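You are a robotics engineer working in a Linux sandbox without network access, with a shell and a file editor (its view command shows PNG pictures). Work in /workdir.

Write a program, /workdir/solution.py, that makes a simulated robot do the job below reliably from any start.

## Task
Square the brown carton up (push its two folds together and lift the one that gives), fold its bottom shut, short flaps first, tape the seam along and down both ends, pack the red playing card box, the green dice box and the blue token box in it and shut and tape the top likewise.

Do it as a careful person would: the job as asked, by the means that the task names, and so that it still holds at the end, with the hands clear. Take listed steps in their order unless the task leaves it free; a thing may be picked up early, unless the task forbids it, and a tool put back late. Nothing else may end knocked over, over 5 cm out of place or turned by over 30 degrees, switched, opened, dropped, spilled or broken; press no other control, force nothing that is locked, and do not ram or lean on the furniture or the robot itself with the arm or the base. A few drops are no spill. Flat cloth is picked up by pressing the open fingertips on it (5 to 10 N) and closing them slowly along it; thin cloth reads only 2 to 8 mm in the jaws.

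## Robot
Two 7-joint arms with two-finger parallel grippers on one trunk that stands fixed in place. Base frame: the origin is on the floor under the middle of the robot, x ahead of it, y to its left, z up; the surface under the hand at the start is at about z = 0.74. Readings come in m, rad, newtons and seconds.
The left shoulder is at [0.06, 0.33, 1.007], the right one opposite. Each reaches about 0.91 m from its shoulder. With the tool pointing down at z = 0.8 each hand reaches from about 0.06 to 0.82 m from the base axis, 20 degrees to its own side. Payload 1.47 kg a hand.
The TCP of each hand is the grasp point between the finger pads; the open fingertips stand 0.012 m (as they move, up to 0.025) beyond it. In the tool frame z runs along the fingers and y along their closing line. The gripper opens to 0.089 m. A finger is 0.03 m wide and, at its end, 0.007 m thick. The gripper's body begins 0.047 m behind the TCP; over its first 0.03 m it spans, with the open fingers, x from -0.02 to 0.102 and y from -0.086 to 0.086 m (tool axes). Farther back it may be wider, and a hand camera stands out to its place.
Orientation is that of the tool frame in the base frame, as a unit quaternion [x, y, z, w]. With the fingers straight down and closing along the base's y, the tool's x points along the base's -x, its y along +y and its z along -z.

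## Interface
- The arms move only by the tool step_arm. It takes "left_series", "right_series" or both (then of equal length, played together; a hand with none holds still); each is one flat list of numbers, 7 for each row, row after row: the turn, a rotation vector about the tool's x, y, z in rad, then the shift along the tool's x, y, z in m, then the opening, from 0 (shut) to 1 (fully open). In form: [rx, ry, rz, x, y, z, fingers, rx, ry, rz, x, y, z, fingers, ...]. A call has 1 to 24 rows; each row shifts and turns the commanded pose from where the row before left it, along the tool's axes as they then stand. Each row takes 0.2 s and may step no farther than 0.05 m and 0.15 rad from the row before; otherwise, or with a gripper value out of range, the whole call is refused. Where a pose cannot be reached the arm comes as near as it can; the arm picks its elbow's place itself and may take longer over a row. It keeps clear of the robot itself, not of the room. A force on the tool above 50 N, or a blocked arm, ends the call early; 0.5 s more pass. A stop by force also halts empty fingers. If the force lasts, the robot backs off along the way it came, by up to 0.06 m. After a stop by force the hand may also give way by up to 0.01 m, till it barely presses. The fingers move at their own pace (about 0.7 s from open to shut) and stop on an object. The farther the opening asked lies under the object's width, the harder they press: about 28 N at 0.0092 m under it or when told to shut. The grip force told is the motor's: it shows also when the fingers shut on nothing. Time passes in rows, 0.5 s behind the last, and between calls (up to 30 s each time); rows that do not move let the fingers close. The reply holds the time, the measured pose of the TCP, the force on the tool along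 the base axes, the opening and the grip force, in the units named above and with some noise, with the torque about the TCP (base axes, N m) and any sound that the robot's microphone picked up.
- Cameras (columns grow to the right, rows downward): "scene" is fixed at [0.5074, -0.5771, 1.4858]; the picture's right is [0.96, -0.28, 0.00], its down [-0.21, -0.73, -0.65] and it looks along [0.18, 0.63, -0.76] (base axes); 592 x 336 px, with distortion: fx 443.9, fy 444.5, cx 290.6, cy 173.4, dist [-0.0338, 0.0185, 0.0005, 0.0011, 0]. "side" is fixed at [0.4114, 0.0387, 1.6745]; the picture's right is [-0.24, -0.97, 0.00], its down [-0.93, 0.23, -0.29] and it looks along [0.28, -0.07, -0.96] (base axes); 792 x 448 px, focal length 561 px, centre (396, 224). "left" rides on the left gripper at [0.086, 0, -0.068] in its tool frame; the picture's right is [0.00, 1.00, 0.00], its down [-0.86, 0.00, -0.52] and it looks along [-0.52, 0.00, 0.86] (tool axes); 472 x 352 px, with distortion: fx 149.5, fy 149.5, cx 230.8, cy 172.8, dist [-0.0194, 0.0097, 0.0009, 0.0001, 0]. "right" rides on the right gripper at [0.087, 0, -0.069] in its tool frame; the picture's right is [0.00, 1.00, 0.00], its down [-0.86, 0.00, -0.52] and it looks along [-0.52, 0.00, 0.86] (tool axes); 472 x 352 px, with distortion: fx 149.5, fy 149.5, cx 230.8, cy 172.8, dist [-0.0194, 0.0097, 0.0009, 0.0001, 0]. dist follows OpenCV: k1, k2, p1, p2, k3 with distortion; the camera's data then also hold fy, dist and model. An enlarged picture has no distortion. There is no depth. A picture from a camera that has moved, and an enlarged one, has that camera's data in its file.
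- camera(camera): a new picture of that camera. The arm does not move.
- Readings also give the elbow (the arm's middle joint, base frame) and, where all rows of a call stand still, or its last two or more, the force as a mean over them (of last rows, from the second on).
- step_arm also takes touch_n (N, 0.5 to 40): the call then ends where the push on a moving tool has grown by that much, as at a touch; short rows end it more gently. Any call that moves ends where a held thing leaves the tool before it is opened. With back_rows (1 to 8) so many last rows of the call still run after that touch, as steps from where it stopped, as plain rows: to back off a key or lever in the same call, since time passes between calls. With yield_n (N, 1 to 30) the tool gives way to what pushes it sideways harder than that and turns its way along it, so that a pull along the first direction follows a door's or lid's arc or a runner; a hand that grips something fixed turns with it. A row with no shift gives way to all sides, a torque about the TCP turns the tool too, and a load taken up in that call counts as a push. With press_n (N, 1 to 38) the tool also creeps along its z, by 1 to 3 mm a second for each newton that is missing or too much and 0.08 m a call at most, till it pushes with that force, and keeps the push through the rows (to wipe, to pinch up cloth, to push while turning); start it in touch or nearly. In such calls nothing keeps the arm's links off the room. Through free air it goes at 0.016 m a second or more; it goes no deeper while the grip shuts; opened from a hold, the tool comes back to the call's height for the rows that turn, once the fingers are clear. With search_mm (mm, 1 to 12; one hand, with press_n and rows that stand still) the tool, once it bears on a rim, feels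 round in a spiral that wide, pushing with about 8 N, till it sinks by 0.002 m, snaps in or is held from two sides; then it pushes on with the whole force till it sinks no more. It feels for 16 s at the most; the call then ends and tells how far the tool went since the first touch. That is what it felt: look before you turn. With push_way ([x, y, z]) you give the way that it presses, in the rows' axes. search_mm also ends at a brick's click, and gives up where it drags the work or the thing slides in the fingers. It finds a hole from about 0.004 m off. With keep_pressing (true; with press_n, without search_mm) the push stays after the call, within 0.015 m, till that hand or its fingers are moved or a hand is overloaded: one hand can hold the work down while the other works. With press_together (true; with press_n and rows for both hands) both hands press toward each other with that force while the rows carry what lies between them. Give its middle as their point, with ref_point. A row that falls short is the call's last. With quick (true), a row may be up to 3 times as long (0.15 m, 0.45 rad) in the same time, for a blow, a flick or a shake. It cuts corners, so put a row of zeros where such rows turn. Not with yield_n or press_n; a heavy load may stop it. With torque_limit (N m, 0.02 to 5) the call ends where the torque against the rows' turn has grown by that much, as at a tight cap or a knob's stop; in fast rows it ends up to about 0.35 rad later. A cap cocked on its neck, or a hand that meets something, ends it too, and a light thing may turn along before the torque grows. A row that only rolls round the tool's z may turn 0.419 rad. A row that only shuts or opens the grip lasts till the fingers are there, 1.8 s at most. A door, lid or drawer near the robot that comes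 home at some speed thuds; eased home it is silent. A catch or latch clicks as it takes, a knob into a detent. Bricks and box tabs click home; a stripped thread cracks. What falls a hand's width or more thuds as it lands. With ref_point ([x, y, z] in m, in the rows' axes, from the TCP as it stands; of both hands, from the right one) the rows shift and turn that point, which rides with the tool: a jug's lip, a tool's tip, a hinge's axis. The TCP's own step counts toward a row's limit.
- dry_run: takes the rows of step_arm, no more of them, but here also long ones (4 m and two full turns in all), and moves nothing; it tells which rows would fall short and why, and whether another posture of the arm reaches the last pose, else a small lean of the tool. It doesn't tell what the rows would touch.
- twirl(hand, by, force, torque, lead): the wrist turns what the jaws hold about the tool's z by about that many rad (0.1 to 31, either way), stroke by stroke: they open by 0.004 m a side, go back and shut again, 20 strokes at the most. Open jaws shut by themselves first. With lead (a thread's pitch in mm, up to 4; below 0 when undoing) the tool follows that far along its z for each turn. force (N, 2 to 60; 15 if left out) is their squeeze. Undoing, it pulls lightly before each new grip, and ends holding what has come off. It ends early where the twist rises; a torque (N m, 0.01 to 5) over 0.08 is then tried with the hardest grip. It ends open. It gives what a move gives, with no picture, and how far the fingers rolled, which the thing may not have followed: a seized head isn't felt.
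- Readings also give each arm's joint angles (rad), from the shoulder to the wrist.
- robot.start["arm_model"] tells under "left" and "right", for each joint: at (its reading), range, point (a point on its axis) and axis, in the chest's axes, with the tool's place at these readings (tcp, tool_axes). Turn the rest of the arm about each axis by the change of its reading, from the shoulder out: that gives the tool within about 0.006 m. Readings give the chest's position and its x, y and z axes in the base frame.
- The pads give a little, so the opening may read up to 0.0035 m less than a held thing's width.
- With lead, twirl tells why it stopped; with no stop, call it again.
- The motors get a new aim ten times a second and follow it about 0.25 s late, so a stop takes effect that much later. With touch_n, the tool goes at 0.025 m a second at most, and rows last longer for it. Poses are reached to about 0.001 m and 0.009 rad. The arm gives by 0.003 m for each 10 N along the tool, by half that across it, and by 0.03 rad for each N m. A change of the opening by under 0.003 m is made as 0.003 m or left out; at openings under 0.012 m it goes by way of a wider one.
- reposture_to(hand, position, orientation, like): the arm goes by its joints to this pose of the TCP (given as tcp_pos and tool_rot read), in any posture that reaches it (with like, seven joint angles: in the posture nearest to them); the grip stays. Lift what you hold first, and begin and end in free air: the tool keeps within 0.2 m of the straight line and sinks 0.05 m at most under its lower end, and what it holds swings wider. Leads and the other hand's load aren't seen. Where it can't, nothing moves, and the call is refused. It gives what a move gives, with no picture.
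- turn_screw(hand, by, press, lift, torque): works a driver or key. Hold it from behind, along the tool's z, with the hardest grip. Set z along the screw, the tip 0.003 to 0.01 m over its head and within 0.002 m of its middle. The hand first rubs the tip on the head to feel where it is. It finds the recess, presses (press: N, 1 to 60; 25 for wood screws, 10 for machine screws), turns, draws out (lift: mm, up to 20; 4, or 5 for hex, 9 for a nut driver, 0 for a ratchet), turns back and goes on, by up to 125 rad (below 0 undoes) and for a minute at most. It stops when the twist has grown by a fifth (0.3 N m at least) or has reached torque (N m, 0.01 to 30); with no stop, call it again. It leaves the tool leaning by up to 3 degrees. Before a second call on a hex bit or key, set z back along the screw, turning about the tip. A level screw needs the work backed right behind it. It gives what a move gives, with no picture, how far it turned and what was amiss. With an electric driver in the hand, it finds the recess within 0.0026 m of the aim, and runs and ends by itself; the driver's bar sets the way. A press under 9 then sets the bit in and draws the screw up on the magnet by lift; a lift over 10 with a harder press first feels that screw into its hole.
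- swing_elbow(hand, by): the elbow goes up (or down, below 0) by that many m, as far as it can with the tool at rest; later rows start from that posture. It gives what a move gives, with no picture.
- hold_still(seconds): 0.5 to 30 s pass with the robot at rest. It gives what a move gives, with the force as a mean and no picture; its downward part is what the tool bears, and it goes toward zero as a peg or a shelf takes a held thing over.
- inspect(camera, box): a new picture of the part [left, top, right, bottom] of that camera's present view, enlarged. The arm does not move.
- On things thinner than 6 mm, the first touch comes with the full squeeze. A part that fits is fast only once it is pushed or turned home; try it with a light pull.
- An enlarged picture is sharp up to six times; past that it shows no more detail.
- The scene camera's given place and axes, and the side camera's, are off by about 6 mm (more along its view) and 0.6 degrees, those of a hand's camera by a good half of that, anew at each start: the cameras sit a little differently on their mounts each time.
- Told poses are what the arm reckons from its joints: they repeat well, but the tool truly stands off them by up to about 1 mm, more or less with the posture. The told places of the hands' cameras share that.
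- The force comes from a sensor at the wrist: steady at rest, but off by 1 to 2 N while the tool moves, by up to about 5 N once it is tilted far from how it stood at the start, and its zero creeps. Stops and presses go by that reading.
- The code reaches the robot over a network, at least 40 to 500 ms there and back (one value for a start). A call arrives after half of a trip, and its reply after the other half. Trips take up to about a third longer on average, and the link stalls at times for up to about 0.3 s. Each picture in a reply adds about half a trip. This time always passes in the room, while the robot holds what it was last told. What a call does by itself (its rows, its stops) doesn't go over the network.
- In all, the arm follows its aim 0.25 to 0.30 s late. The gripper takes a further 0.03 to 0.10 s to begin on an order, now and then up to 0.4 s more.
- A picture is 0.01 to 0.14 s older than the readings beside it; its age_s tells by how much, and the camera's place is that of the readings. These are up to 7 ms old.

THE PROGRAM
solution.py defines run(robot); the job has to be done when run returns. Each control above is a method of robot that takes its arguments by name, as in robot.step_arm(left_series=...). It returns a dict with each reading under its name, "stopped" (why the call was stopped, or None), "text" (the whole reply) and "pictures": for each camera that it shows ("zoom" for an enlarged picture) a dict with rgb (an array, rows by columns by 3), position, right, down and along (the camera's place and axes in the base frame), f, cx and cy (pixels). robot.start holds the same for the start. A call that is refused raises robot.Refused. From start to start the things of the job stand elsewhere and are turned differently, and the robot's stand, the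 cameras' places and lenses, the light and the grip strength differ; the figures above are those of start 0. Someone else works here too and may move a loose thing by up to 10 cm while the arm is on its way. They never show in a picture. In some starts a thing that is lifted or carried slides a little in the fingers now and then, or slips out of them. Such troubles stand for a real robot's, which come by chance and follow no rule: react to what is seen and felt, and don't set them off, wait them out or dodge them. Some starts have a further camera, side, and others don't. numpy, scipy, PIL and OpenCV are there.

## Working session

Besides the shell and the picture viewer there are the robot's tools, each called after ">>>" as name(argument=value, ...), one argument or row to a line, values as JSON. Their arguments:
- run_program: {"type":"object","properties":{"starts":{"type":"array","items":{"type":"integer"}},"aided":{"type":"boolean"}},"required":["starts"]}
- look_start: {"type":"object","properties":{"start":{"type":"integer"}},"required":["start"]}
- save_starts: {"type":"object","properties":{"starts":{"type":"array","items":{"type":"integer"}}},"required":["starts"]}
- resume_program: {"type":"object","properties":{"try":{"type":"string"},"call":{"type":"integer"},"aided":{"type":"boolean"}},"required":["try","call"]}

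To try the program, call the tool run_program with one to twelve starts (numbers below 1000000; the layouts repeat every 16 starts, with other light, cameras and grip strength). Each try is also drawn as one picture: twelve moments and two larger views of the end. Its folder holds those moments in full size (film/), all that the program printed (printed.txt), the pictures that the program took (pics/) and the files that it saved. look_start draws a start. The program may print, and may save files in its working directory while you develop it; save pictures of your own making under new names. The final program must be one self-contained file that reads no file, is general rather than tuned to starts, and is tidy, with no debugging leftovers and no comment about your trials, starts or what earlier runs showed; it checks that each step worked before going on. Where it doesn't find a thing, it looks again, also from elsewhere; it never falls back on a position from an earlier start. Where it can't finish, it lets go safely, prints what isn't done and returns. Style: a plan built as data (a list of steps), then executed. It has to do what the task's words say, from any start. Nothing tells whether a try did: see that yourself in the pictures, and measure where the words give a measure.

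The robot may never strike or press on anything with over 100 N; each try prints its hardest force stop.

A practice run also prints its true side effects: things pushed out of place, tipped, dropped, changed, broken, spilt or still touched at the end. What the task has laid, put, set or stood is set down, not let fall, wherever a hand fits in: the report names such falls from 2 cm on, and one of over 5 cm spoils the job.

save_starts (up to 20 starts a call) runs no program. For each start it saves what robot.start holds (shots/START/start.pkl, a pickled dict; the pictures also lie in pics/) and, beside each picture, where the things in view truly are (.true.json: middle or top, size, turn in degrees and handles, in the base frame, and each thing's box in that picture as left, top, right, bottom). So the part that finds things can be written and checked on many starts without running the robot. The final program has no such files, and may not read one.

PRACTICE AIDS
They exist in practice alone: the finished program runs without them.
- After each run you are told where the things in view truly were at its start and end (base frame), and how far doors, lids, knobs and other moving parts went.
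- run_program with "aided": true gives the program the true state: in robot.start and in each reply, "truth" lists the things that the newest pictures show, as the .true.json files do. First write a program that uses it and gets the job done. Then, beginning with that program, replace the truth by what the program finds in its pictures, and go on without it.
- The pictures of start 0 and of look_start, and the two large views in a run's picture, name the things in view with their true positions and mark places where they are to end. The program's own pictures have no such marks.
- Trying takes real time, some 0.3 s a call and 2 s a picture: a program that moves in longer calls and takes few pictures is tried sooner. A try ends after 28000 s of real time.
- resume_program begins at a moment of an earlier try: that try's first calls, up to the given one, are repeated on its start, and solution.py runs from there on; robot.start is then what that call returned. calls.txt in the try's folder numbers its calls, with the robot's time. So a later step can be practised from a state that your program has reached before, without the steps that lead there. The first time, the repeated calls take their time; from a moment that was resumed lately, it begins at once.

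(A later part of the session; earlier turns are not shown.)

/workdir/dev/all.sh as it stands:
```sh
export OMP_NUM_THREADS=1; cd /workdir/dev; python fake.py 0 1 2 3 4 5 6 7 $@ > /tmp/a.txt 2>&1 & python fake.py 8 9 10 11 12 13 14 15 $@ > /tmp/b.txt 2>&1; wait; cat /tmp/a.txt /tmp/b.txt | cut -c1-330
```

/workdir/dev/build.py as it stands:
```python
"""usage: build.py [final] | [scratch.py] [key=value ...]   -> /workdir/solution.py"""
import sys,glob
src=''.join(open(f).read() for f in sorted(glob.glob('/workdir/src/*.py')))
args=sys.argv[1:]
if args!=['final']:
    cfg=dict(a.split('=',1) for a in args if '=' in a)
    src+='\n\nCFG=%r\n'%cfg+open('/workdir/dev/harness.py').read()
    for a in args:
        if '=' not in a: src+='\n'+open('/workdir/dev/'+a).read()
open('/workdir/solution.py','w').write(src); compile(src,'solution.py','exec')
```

View /workdir/runs/093_start93/film.png

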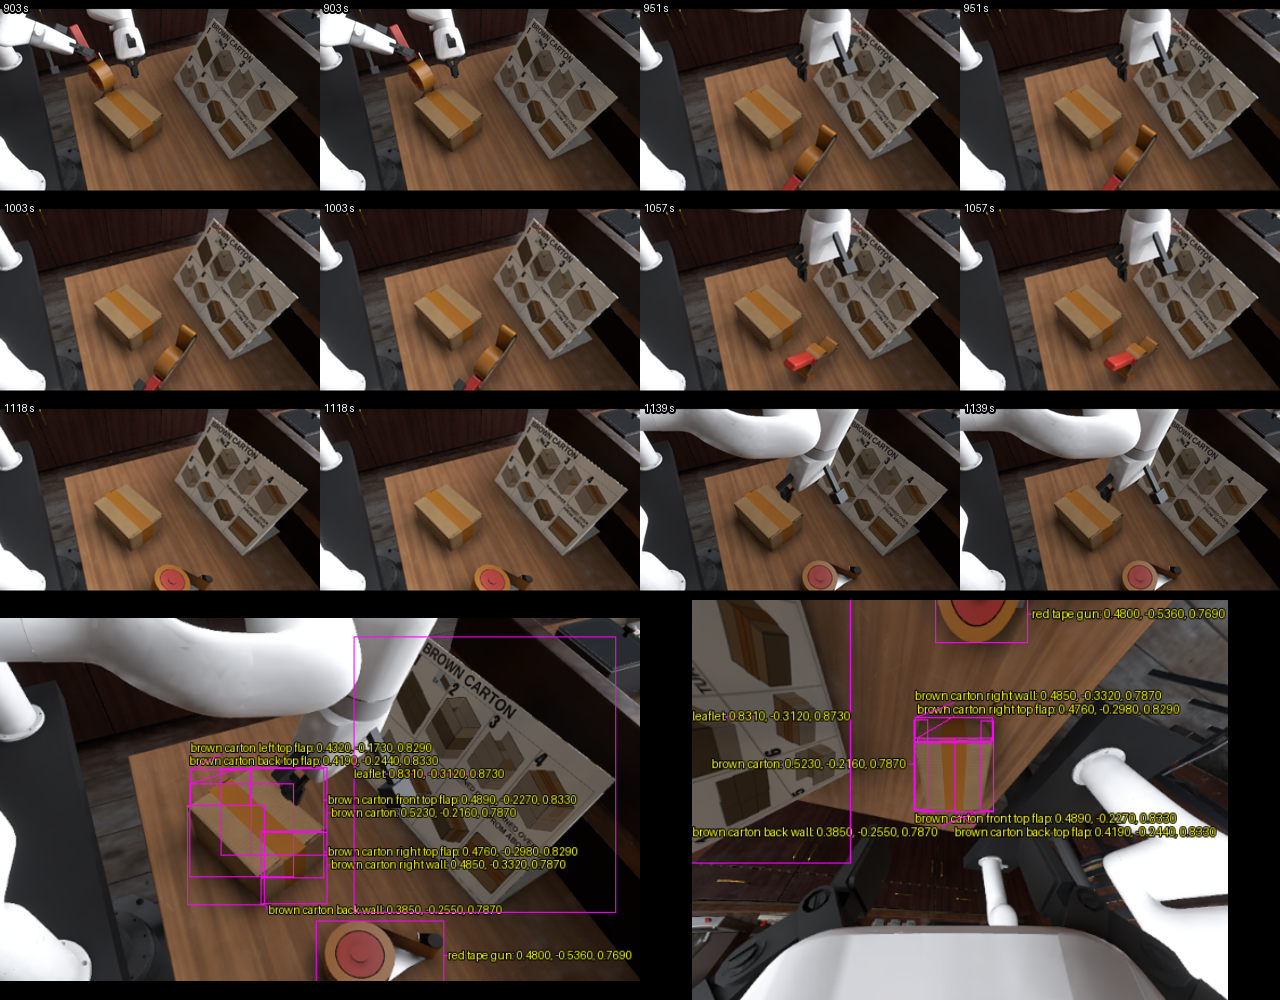

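```bash
cd /workdir/dev; python build.py final; cd ..; awk 'length>130{print FILENAME": "FNR": "length}' solution.py; python -m pyflakes solution.py 2>&1 | head; python - <<'E'
import ast,re
s=open('/workdir/solution.py').read(); t=ast.parse(s)
names=set()
for n in ast.walk(t):
    if isinstance(n,(ast.FunctionDef,ast.ClassDef)): names.add(n.name)
for n in t.body:
    if isinstance(n,ast.Assign):
        for x in ast.walk(n.targets[0]):
            if isinstance(x,ast.Name): names.add(x.id)
    if isinstance(n,(ast.Import,ast.ImportFrom)):
        for a in n.names: names.add(a.asname or a.name)
print([n for n in names if len(re.findall(r'\b'+n+r'\b',s))<2])
E
time bash dev/all.sh
```

```text
python3.13: No module named pyflakes
[]
L0 [  0.51  -0.18 -82.8 ] t604 rep 8 
L1 [  0.45  -0.21 -76.8 ] t602 rep 9 
L2 [  0.49  -0.15 -76.8 ] t602 rep 8 
L3 [  0.46  -0.28 -84.  ] t614 rep 6 
L4 [  0.46  -0.16 -74.4 ] t591 rep 11 
L5 [  0.46  -0.31 -88.8 ] t618 rep 7 16 pick_uR blue 7
L6 [  0.46  -0.27 -84.  ] t625 rep 8 
L7 [  0.45  -0.28 -84.  ] t668 rep 8 4 squareL green 7 | 15 pick_uR green 5
L8 [  0.49  -0.27 -87.6 ] t640 rep 15 
L9 [  0.49  -0.22 -84.  ] t611 rep 7 9 riseR J3 0.1 | 21 riseR J3 0.1
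L10 [  0.47  -0.26 -84.  ] t621 rep 4 
L11 [  0.46  -0.25 -81.6 ] t624 rep 12 
L12 [  0.46  -0.21 -78.  ] t615 rep 13 
L13 [  0.45  -0.24 -79.2 ] t616 rep 7 
L14 [  0.45  -0.21 -76.8 ] t608 rep 12 8 repostR armz 119
L15 [  0.51  -0.18 -84.  ] t606 rep 11 
real	2m29.606s
user	4m50.810s
sys	0m0.698s
```

```bash
cd /workdir/src; cat h_room.py i_flat.py j_fold.py l_pack.py
```

```text
# ---------------------------------------------------------------------------- choosing where to work

def cheapest(cost, start, reach, turn):
    """The place of least cost around a start, on ever finer grids."""
    for share in (1, 0.3, 0.1):
        steps = np.linspace(-share, share, 7)
        start = min((Place(start.x + x * reach, start.y + y * reach, start.yaw + yaw * turn)
                     for x in steps for y in steps for yaw in (steps[::2] if turn else [0])), key=cost)
    return start


def strain(rig, pairs):
    """The cost of poses that stretch the arms or fold them tight."""
    stretches = np.array([rig.arms[hand].stretch(pose) for pair in pairs for hand, pose in pair.items()])
    return lacking(FULL_STRETCH - stretches, 0.03, 0.012) + lacking(stretches, 0.2, 0.015)


def crowding(bench, footprint, wanted, box_cost=np.inf):
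    """The cost, as a function of its place, of bringing a footprint of blocks near the things on the table."""
    things = [(edge_points(bench.blocks(name), 0.012), *((0.01, box_cost) if name in BOXES else (0.005, np.inf)))
              for name, place in bench.places.items() if name != "carton" and not bench.floor(name, place)]
    return lambda place: sum(min(lacking(clearance(place.local(points), footprint), wanted, weight), most)
                             for points, weight, most in things)


def overhang(bench, points, wanted):
    """The cost of points that are not well on the table."""
    depth, left, _ = bench.front.local(points).T
    return lacking(depth, wanted, 0.008) + lacking(bench.leftmost - left, 0.0, 0.01)


def handy_yaw(rig, place):
    """The carton's heading that suits the right wrist when it tapes, and keeps it clear of the left arm."""
    return 0.68 * yaw_of(place.at() - rig.arms["right"].shoulder) - 88


def squaring_cost(bench):
    """The cost, as a function of the flat carton's place, of squaring it there."""
    room = crowding(bench, [Block(np.array([-0.017, 0, 0]), (0.187, 0.116, 0.06)), Block(0.005 * X, (0.21, 0.02, 0.06))], 0.02)

    def cost(flat):
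        base = flat.shifted(-WIDTH / 2)
        pairs = [on_folds(base, 0, -0.017), {"right": on_folds(base, 135, 0)["right"]}, clamping(base, FLANK, 0, (0.02, 0.04), 0)]
        return (room(flat) + strain(bench.rig, pairs) + ((flat.yaw + 90) / 15) ** 2 + ((flat.x - 0.5) / 0.08) ** 2
                + overhang(bench, flat.world([(-0.17, -0.05, 0), (0.17, -0.05, 0)]), 0.04))
    return cost


WORK_ROOM = [Block(np.zeros(3), (END + 0.02, 0.125, 0.06)), Block(0.1 * Z, (0.2, 0.1, 0.04)), Block(0.2 * Z, (0.3, 0.16, 0.1))]


def work_place(bench, box_cost=np.inf):
    """Where the standing carton is best folded, taped and packed."""
    room = crowding(bench, WORK_ROOM, 0.025, box_cost)

    def cost(place):
        pairs = [{"left": on_lid(place, "on flaps", *SIDE_HOLD, 0, 0.02)}, clamping(place, 0.14, 90, (0.015, 0.032), 0.02),
                 on_long_flaps(place, "on flaps", 0, 0.02, 0.1), on_short_flaps(place, "on flaps", 150)]
        return (room(place) + strain(bench.rig, pairs) + ((place.yaw - handy_yaw(bench.rig, place)) / 3) ** 2
                + ((place.x - 0.48) / 0.04) ** 2 + ((place.y + 0.19) / 0.1) ** 2 + lacking(place.y, -0.27, 0.015)
                + overhang(bench, place.world([(-END, -FLANK, 0), (END, -FLANK, 0)]), 0.03)
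                + lacking(bench.leftmost - bench.front.local(place.at(-END))[1], 0.13, 0.015))
    return cheapest(cost, Place(0.5, -0.2, -78), 0.18, 18)


def sliding_route(bench, goal):
    """Places that take the flat carton toward a goal, round the other things, as far as one stroke can turn it."""
    room, start = crowding(bench, [Block(np.zeros(3), (0.172, 0.117, 0.06))], 0.025), bench.carton
    reach = min(1.0, 45 / max(abs(wrap(goal.yaw - start.yaw)), 1))

    def detour(direct):
        return cheapest(lambda place: room(place) + (place.distance(direct) / 0.04) ** 2
                        + overhang(bench, place.world([(-0.07, 0, 0), (0.07, 0, 0)]), 0.04), direct, 0.09, 0)
    return [start] + [goal if share == 1 else detour(start.toward(goal, share)) for share in np.linspace(0, reach, 6)[1:]]


def sliding_spots(bench, route):
    """Where along the flat carton the left and the right hand best press to take it along a route."""
    def cost(spots):
        pairs = [on_flat(bench.rig, place, spots, 0) for place in route]
        apart = []
        for pair, (hand, other) in itertools.product(pairs, (HANDS, HANDS[::-1])):
            arm = Place(*pair[hand].pos[:2], yaw_of(pair[hand].pos - bench.rig.arms[hand].shoulder))
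            ahead, aside, _ = arm.local(pair[other].pos)
            apart.append(max(ahead, SIDE[hand] * aside))
        return (strain(bench.rig, pairs) + lacking(apart, 0.15, 0.01) + lacking(np.ptp(spots), 0.22, 0.02)
                + (sum(spots) / 0.1) ** 2 + overhang(bench, [place.at(along) for place in route for along in spots], 0.03))
    return min(itertools.permutations(np.linspace(-0.15, 0.15, 11), 2), key=cost)


# ---------------------------------------------------------------------------- steps: from flat to square

def find_carton(bench):
    """Finds the flat carton. Three views of it from each hand then tell how the cameras sit on their mounts."""
    rig, shots = bench.rig, []
    coarse, fine = (Outline(lambda: bench.shape("carton"), spacing=spacing) for spacing in (0.012, 0.008))
    for views in bench.overviews():
        place, contrast = spot(views, FLAT_LOOK, Place(0.55, -0.2, 0), 0.35)
        fit = coarse.refine(views, coarse.search(views, place, 0.04, 180, 0.008, 4))
        if contrast > 0.15 and fit.support > 0.35:
            break
    else:
        raise Failure("the carton is not to be seen")
    flat = bench.carton = fit.place._replace(yaw=wrap(fit.place.yaw + 90) - 90)
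    for turn, height in ((125, 0.32), (85, 0.2), (40, 0.32)):
        poses = {}
        for hand, arm in rig.arms.items():
            pos = np.array([min(flat.x, 0.55), flat.y - 0.13 * SIDE[hand], TABLE + height])
            poses[hand] = arm.within_reach(Pose(pos, tool_axes(-Z, heading(yaw_of(pos - arm.shoulder) - SIDE[hand] * turn)), 1.0))
        rig.move(**poses)
        for hand in HANDS:
            view = rig.picture(hand, edge_points(bench.blocks("carton"), 0.03), 0.02)
            shots.append((hand, rig.measured(hand), view, fine.refine([view], coarse.search([view], flat, 0.02, 6))))
    shots = [(*shot, fit) for *shot, fit in shots if fit.support > 0.25 and fit.place.distance(flat) < 0.018]
    if len(shots) < 5:
        raise Failure("the views of the carton do not agree")
    rig.mount_error = mount_errors(shots, fine)


def find_the_rest(bench):
    views = bench.seek(["gun", *BOXES])
    bench.front = border(views, NEAREST, 0.4, 0.7, 0, 1)[0]
    bench.places["leaflet"] = border(views, bench.front.shifted(0.28), 0.35, 0.42, 0.35, -1)[0]
    bench.leftmost = max(bench.front.local(bench.places[name].at())[1] for name in BOXES)


def make_room(bench):
    """Slides the flat carton under two fingertips to where both hands have room and reach to square it."""
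    rig, cost = bench.rig, squaring_cost(bench)
    goal = cheapest(cost, Place(0.5, -0.25, -90), 0.18, 24)
    for _ in range(6):
        flat = bench.view_carton()
        if cost(flat) < cost(goal) + 1 or flat.is_near(goal, 0.006, 3):
            return
        route = sliding_route(bench, goal)
        spots = sliding_spots(bench, route)
        rig.approach(**series([on_flat(rig, flat, spots, 0.14)] + [on_flat(rig, place, spots, 0) for place in route]))
        bench.confirm("carton")
        rig.move(rest=2, **on_flat(rig, flat, spots, 0.008))
        rig.tare(*HANDS)
        gap = rig.bear(partial(on_flat, rig, flat, spots), -0.003, 6, -0.009).mean()
        rig.move(step=0.012, **series([on_flat(rig, place, spots, gap) for place in route]))
        bench.carton = route[-1]
    raise Failure("the carton does not follow the hands")


def is_square(bench):
    bench.view_carton(choices={WALLS: np.arange(2, 120, 6)})
    bench.glance_around()
    return abs(bench.angles[WALLS] - 90) < 13


def square(bench):
    """Opens the walls, bends them well past square and lets them come back slowly."""
    rig = bench.rig
    if bench.attempt:
        if is_square(bench):
            return
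        if bench.angles[WALLS] < 12:
            make_room(bench)
    start = np.clip(bench.angles[WALLS], 2, 90)
    base = bench.carton.shifted(-WIDTH / 2 * cos(bench.angles[WALLS]))
    ready = on_folds(base, start, 0.009)
    clear_away(bench, hand_blocks(ready["left"]))
    rig.approach(**{hand: [pose.moved(0.13 * Z), pose, on_folds(base, 90, 0)[hand]] for hand, pose in ready.items()})
    bench.confirm("carton")
    if rig.move(step=0.012, rest=2, touch=10, **ready):
        raise Failure("a hand meets something beside the folds")
    rig.tare(*HANDS)
    if start < 12:
        break_folds(rig, base)
    bench.doubts = [bench.state]
    bench.carton, bench.angles[WALLS] = base, 90
    rig.move(step=0.008, turn=0.05, **series([on_folds(base, angle, -0.0035) for angle in np.linspace(max(start, 30), 90, 7)]))
    rig.shift("right", -0.002 * Z)
    rig.move(step=0.02, left=[at_fold(base, "left", *where, 27) for where in ((-0.106, 0.02), (-0.12, 0.08), (-0.24, 0.2))])
    rig.move(step=0.01, right=[on_folds(base, angle, -0.002)["right"] for angle in range(94, 130, 5)])
    rig.move(step=0.003, rest=2, touch=12, right=on_folds(base, 137.5, -0.002)["right"])
    rig.move(step=0.008, rest=2, right=[on_folds(base, angle, -0.002)["right"].moved(np.interp(angle, (90, 120), (0.004, 0)) * Z)
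                                        for angle in range(135, 89, -5)])
    rig.shift("right", 0.012 * Z, step=0.002)
    if not is_square(bench):
        raise Failure("the walls are not square")


def break_folds(rig, base):
    """Pushes the two folds together, harder each time, and lifts the right one until the walls have opened to 30 degrees."""
    gaps = rig.bear(partial(on_folds, base, 0), -0.005, 8, -0.014) - 0.003
    for force in (30, 36, 41):
        gaps = rig.bear(partial(on_folds, base, 8), gaps, force, -0.04)
        lifting = [on_folds(base, *way) for way in ((9, 0.7 * gaps), (15, 0.45 * gaps), (22, 0.25 * gaps), (30, -0.004))]
        rig.move(step=0.008, **series(lifting))
        if np.linalg.norm(rig.force("right") - rig.force("left")) < 22:
            return
        rig.move(step=0.008, **series(lifting[::-1]))
    rig.move(step=0.004, **series([on_folds(base, 0, -0.007), on_folds(base, 0, 0.009)]))
    raise Failure("the folds do not give")


# ---------------------------------------------------------------------------- steps: rolling and folding

# From stance to stance: where the hands clamp (toward the robot, up) and how far the right fingers are spread.
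CLAMPS = {("lying", "on flaps"): (0.015, 0.032, 0.55), ("on flaps", "lying"): (0.04, 0.015, 0.35),
          ("lying", "upright"): (0.023, 0.03, 0.35)}


def roll(bench, stance):
    """Clamps the carton between both hands and sets it on the work place in a stance, rolling it away from the robot."""
    rig, start = bench.rig, bench.view_carton()
    goal, low, high, turn = work_place(bench), MIDDLE[bench.stance], MIDDLE[stance], 90 * (stance != bench.stance)
    *hold, spread = CLAMPS.get((bench.stance, stance), (0, 0.012, 0.35))
    carry = 0.045 if crowding(bench, WORK_ROOM[:1], 0.005)(start.toward(goal, 0.5)) else 0.012

    def hands(share, lift, gap, grip=spread):
        height = low * cos(turn * share) + high * sin(turn * share) + lift
        return clamping(start.toward(goal, share), height, turn * share, hold, gap, grip)

    def set_down(share):
        rig.move(step=0.004, rest=1, **hands(share, 0, gap))
        rig.move(step=0.004, **hands(share, 0, 0.004, spread + 0.1))
        away = clamping(start.toward(goal, share), (low, high)[share] + 0.1, 60 * share, hold, 0.06)
        rig.move(step=0.02, **series([hands(share, 0, 0.025), away]))

    rolling = [hands(part / 6, carry, 0) for part in range(7)]
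    rig.approach(**series([hands(0, bench.top - low + 0.07, 0.06), hands(0, 0, 0), *rolling]))
    rig.move(**hands(0, 0.07, 0.05))
    rig.settle(*HANDS)
    bench.confirm("carton")
    rig.move(step=0.025, rest=2, **hands(0, 0, 0.015))
    rig.tare(*HANDS)
    gap = rig.bear(partial(hands, 0, 0), -0.004, 8 + 2 * len(bench.packed), -0.016).mean()
    way = [hands(share, carry, gap) for share in np.linspace(0, 1, 13)]
    try:
        rig.move(step=0.02, **series(way))
    except Failure:
        reached = np.argmin([np.linalg.norm(pair["right"].pos - rig.aim["right"].pos) for pair in way])
        rig.move(step=0.02, **series(way[reached::-1]))
        set_down(0)
        raise
    set_down(1)
    bench.doubts = [(goal, *bench.state[1:])]
    bench.state = (goal, stance, (90, 0, 0, 0, 0), 90) if stance == "lying" else (goal, stance, bench.angles, bench.lower)
    bench.view_carton(choices={WALLS: np.arange(74, 107, 4)})
    if bench.stance != stance:
        raise Failure("the carton has not rolled over")
    if abs(bench.angles[WALLS] - 90) > 7 + bench.attempt:
        raise Failure("the carton does not stand square")
    bench.angles[WALLS] = (bench.angles[WALLS] + 90) / 2  # the folded flaps draw it toward square


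def bend_flaps(bench, flaps, poses, goals, rest):
    """Bends two opposite flaps to their goals and eases them back to where they should rest. Returns their folds.

    At first the fingers wipe toward the hinges, which presses the light carton down so that it does not slide.
    """
    rig, any_fold = bench.rig, dict.fromkeys(flaps, np.arange(-80, max(rest, 10) + 41, 4))
    hands = partial(poses, bench.view_carton(choices=any_fold), bench.stance)
    start, goals, way = bench.angles[list(flaps)], np.broadcast_to(goals, 2), np.sign(rest)
    upright = way * np.maximum(way * start, 0)
    rig.approach(**series([raised(hands(start, 0.01, 0.06), 0.08), hands(goals / 2), hands(goals)]))
    rig.move(rest=2, **hands(start, 0.01, 0.06))
    bending = [hands(folds, 0, np.interp(abs(folds - upright).min(), (0, 40), (0.06, 0.04)))
               for folds in np.linspace(upright, goals, abs(goals).max() // 10)]
    if rig.move(step=0.006, rest=1, touch=24, **series(bending)):
        raise Failure("a flap is blocked")
    rig.move(step=0.012, **series([hands(folds) for folds in np.linspace(goals, rest - 15 * way, 8)[1:]]))
    bench.angles[list(flaps)] = rest
    bench.view_carton(choices=any_fold)
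    return bench.angles[list(flaps)]


def fold_short_flaps(bench):
    """Bends both short flaps far in, so that they spring back to level. One that has stayed too high is bent farther.

    Where a box under them keeps them from it, they are left for the long flaps to hold down.
    """
    if bench.packed and bench.attempt > 1 and bench.angles[[LEFT, RIGHT]].min() > 40:
        return
    goals = np.where(bench.angles[[LEFT, RIGHT]] > 88, 155, min(168 + 4 * bench.attempt, 178))
    if bend_flaps(bench, (LEFT, RIGHT), on_short_flaps, goals, 90).min() < 85 - bench.attempt / 2:
        raise Failure("a short flap has sprung back too far")


def tuck_short_flaps(bench):
    """Holds both short flaps level with the left hand, and folds the far long flap over them with the right."""
    rig, place = bench.rig, bench.view_carton(choices={FAR: np.arange(-80, 80, 4)})
    start = bench.angles[FAR]

    def hands(height, fold, gap=0.0):
        return {"left": on_lid(place, bench.stance, *FLAPS_HOLD, 1.0, height),
                "right": on_long_flaps(place, bench.stance, fold, gap, np.interp(fold, (0, 40), (0.06, 0.04)))["right"]}

    rig.approach(**series([raised(hands(0.07, start, 0.01), 0.08), hands(0, 45), hands(0, 92)]))
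    rig.move(rest=2, **hands(0.07, start, 0.01))
    folding = [hands(-0.006, fold) for fold in np.linspace(max(start, 0), 92, 9)]
    if rig.move(step=0.006, rest=1, touch=24, **series([hands(-0.006, start, 0.01), *folding])):
        raise Failure("a flap is blocked")
    rig.move(step=0.012, **series(folding[:1:-1]))
    bench.angles[[LEFT, RIGHT, FAR]] = 85, 85, 40


def fold_long_flaps(bench):
    """Folds both long flaps down; they spring back half way. If they have not gone down, the short ones were too high."""
    if bench.attempt:
        bench.view_carton(choices=dict.fromkeys((NEAR, FAR), np.arange(-80, 80, 4)))
    if bench.angles[[NEAR, FAR]].max() < 20 and (bench.attempt or bench.angles[[LEFT, RIGHT]].min() < 82):
        (tuck_short_flaps if bench.packed else fold_short_flaps)(bench)
    if bend_flaps(bench, (NEAR, FAR), on_long_flaps, 92, 42).min() < 25:
        raise Failure("a long flap is not folded")


def spread_flaps(bench):
    """Bends the long flaps outward to make room for a hand."""
    if bend_flaps(bench, (NEAR, FAR), partial(on_long_flaps, face=-1, tilt=20), -110, -56).max() > -42:
        raise Failure("a long flap is still in the way")


# ---------------------------------------------------------------------------- steps: packing

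SQUEEZE = 0.0025


def seat(carton, colour, grasp):
    return carton.shifted(0, SEATS[colour], grasp.turn_inside - grasp.turn)


def choose_grasp(bench, colour):
    """The grasp that leaves the most room, reach and view where a box lies and in the carton, after its avoidable cost."""
    place, size = bench.places[colour], box_size(colour, bench.rests[colour])
    floor, walls = bench.floor(colour, place), bench.blocks("carton")[:8]
    around, inside = bench.others(colour), walls + bench.blocks(*bench.packed)
    lid = place.world([(x * size[0], y * size[1], floor + size[2]) for x in (-0.4, 0, 0.4) for y in (-0.4, 0, 0.4)])
    best, unavoidable = (np.inf, None), np.inf
    tilts, offsets = sorted(range(-30, 31, 5), key=abs), np.linspace(-1, 1, 7) * (size[1] / 2 - 0.016)
    for tilt, offset, turn in itertools.product(tilts, offsets, (0, 180)):
        grasp = Grasp("left", size, 0, tilt, offset, turn)
        goal = seat(bench.carton, colour, grasp)
        packing = grasp.pose(goal, bench.floor(colour, goal), 0.005)
        room = min(hand_room(packing.moved(lift * Z), inside) for lift in (0, 0.02, 0.04))
        there = lacking(room, 0.008, 0.002) + (tilt / 25) ** 2 + (offset / 0.02) ** 2
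        unavoidable = min(unavoidable, there)
        for hand, way in itertools.product(HANDS, range(0, 360, 90 if size[1] < 0.06 else 180)):
            arm, grasp = bench.rig.arms[hand], Grasp(hand, size, way, tilt, offset, turn)
            picking = grasp.pose(place, floor, 0.01)
            poses = (picking, picking.moved(0.08 * Z), packing.moved(0.19 * Z))
            cost = (there + 2 * (hand == "right") + lacking([FULL_STRETCH - arm.stretch(pose) for pose in poses], 0.01, 0.004)
                    + lacking([145 - abs(arm.twist(pose) + 12) for pose in poses], 0, 6))
            if cost < best[0]:
                eye = picking.pos + 0.06 * Z + picking.rot @ bench.rig.lens[hand].position
                in_view = 1 - np.any([block.hides(lid, eye) for block in walls], 0).mean()
                room = min(hand_room(picking.moved(lift * Z), around) for lift in (0, 0.04, 0.08))
                best = min(best, (cost + lacking(room, 0.006, 0.001) + lacking(in_view, 0.9, 0.08), grasp))
    return best[0] - unavoidable, best[1]


def hover_over(bench, place):
    """Brings the nearer hand above a place, and returns that hand."""
    hand = "left" if place.y > bench.carton.y - 0.1 else "right"
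    arm = bench.rig.arms[hand]
    ahead = unit((place.at() - arm.shoulder) * (1, 1, 0))
    bench.step_aside(hand)
    bench.rig.approach(**{hand: [arm.within_reach(Pose(place.at(height=0.25) - 0.06 * ahead, leaning(-ahead, 12, ahead), 1.0))]})
    return hand


def look_at_box(bench, colour):
    """Measures the place of a box from above. Returns the hand that looks at it."""
    for _ in range(2):
        hand = hover_over(bench, bench.places[colour])
        if bench.sight(colour, hand):
            return hand
        bench.seek([colour])
    raise Failure(f"the {TITLES[colour]} is not where it seemed to be")


def shows_inside(bench, colour):
    """Looks into the carton from above. True if a box's colour shows there, however the box lies."""
    view = bench.rig.picture(hover_over(bench, bench.carton), edge_points(bench.blocks("carton")[:4], 0.03))
    place, contrast = spot([view], look_of(colour, False, 0.015), bench.carton, 0.08)
    inside = contrast > 0.25 and bench.floor(colour, place) > 0
    if inside:
        bench.places[colour] = place
    return inside


def slide_box(bench, colour, hand, reserved=()):
    """Slides a box under a fingertip to a free place within easy reach."""
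    rig, arm, start = bench.rig, bench.rig.arms[hand], bench.places[colour]
    around = bench.others(colour)

    def cost(place):
        way = np.linspace(start.at(height=0.01), place.at(height=0.01), 6)
        return (lacking(clearance(way[2:], around), 0.055, 0.01) + lacking(clearance(way[-1], [*around, *reserved]), 0.08, 0.012)
                + lacking(0.64, np.linalg.norm((place.at() - arm.shoulder)[:2]), 0.01) + overhang(bench, [place.at()], 0.06)
                + ((place.distance(start) - 0.04) / 0.08) ** 2)

    goal = cheapest(cost, start, 0.18, 0)
    height, plain = box_size(colour, bench.rests[colour])[2], fingering(arm, start.at(), 0).rot
    leans = [plain] + [leaning(heading(yaw), 35, plain[:, 0]) for yaw in range(0, 360, 45)]

    def lean_cost(rot):
        poses = [touching(place.at(height=height), Z, rot, 0.0, gap) for place in (start, goal) for gap in (0, 0.04, 0.08)]
        room = [hand_room(pose, around) for pose in poses]
        return lacking(room, 0.01, 0.002) + lacking(FULL_STRETCH, arm.stretch(poses[1]), 0.002)

    lean = min(leans, key=lean_cost)

    def finger(place, gap):
        return {hand: touching(place.at(height=height), Z, lean, 0.0, gap)}

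    rig.approach(**{hand: [arm.within_reach(finger(start, 0.2)[hand]), finger(start, 0)[hand], finger(goal, 0)[hand]]})
    rig.move(rest=2, **{hand: [finger(start, gap)[hand] for gap in (0.05, 0.008)]})
    rig.tare(hand)
    gap, = rig.bear(partial(finger, start), -0.002, 4, -0.008)
    rig.move(step=0.01, **{hand: [finger(goal, gap)[hand], finger(goal, 0.02)[hand]]})
    bench.places[colour] = goal


def clear_away(bench, reserved):
    """Slides aside any box that lies in some blocks."""
    for colour in BOXES:
        if clearance(edge_points(bench.blocks(colour)), reserved) < 0:
            slide_box(bench, colour, look_at_box(bench, colour), reserved)
            look_at_box(bench, colour)


def clear_work_place(bench):
    clear_away(bench, stood(WORK_ROOM, work_place(bench, box_cost=6)))


def find_grasp(bench, colour):
    """A good grasp for a box on the table, which is slid to a better place if need be."""
    for _ in range(3):
        looking = look_at_box(bench, colour)
        if bench.floor(colour, bench.places[colour]):
            return grasp_inside(bench, colour)
        cost, grasp = choose_grasp(bench, colour)
        if cost < 12 + 6 * bench.attempt:
            return grasp
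        slide_box(bench, colour, looking)
    raise Failure(f"the {TITLES[colour]} cannot be grasped")


def grasp_inside(bench, colour):
    """A grasp for a box in the carton. None if it lies askew or leaves the fingers no room."""
    if bench.attempt > 3 or not bench.sight(colour, hover_over(bench, bench.carton), (0.025,)):
        return None
    cost, grasp = choose_grasp(bench, colour)
    return grasp if cost < 50 else None


def pick_up(bench, colour):
    rig, grasp, hand, place = bench.rig, bench.grasp, bench.grasp.hand, bench.places[colour]
    floor = bench.floor(colour, place)
    bench.step_aside(hand)
    above = rig.arms[hand].within_reach(grasp.pose(place, 0.21, 0.015))
    over = grasp.pose(seat(bench.carton, colour, grasp), 0.2)
    rig.approach(**{hand: [above, grasp.pose(place), above, *rig.arms[hand].way_round(above, over)]})
    rig.move(**{hand: grasp.pose(place, floor + 0.06, 0.015)})
    rig.settle(hand)
    bench.confirm(colour, [hand])
    if rig.move(step=0.01, touch=6, **{hand: grasp.pose(place, floor, 0.01)}):
        raise Failure(f"the hand meets something at the {TITLES[colour]}")
    rig.seize(hand, colour, grasp.pose(place, floor, -SQUEEZE).grip)
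    rig.shift(hand, 0.06 * Z, step=0.008)
    rig.move(**{hand: above.opened(rig.aim[hand].grip)})


def set_in(bench, colour):
    rig, grasp, hand = bench.rig, bench.grasp, bench.grasp.hand
    over = grasp.pose(seat(bench.carton, colour, grasp), 0.2, -SQUEEZE)
    rig.approach(**{hand: [rig.arms[hand].within_reach(over), over.moved(-0.18 * Z)]})
    if not bench.sight_carton([hand]) and not bench.sight_carton():
        raise Failure("the carton is not under the hand")
    held, goal = bench.in_hand(hand, grasp.pose(Place(0, 0, 0))), seat(bench.carton, colour, grasp)
    way = [carrying(held, goal.at(height=height), goal.axes) for height in (0.175, 0.105, bench.floor(colour, goal))]
    rig.move(step=0.025, **{hand: way[:2]})
    rig.lower(hand, way[2], over.grip + 0.17, 0.018 + 0.002 * bench.attempt)
    bench.places[colour] = goal
    rig.shift(hand, 0.06 * Z, step=0.015)
    rig.rise(0.22, [hand])
    if not bench.sight(colour, hand, (0.015, 0.04)) and not shows_inside(bench, colour):
        raise Failure(f"the {TITLES[colour]} is not to be seen in the carton")


def pack(bench, colour):
    """Sets a box on its seat. One that has fallen into the carton stays as it lies if no hand can take it there."""
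    if colour not in bench.rig.holding.values():
        fallen = colour in bench.rig.lost
        if fallen:
            bench.view_carton(choices=dict.fromkeys((NEAR, RIGHT, FAR, LEFT), range(-70, 41, 5)))
        bench.grasp = (grasp_inside if fallen and shows_inside(bench, colour) else find_grasp)(bench, colour)
        if bench.grasp:
            pick_up(bench, colour)
    if bench.grasp:
        set_in(bench, colour)
    bench.packed.append(colour)


def return_box(bench, colour):
    rig, grasp, place = bench.rig, bench.grasp, bench.places[colour]
    laid = grasp.pose(place, bench.floor(colour, place), -SQUEEZE)
    rig.approach(**{grasp.hand: [rig.arms[grasp.hand].lifted(laid, 0.24), laid]})
    rig.move(**{grasp.hand: laid.moved(0.045 * Z)})
    rig.lower(grasp.hand, laid, laid.grip + 0.25)
    rig.rise(0.24, [grasp.hand])
```

```bash
cd /workdir/dev; python build.py final; cp ../solution.py solution_094.py; mkdir -p src_094; cp ../src/*.py src_094/; wc ../solution.py
```

```text
  2328  13791 117082 ../solution.py
```

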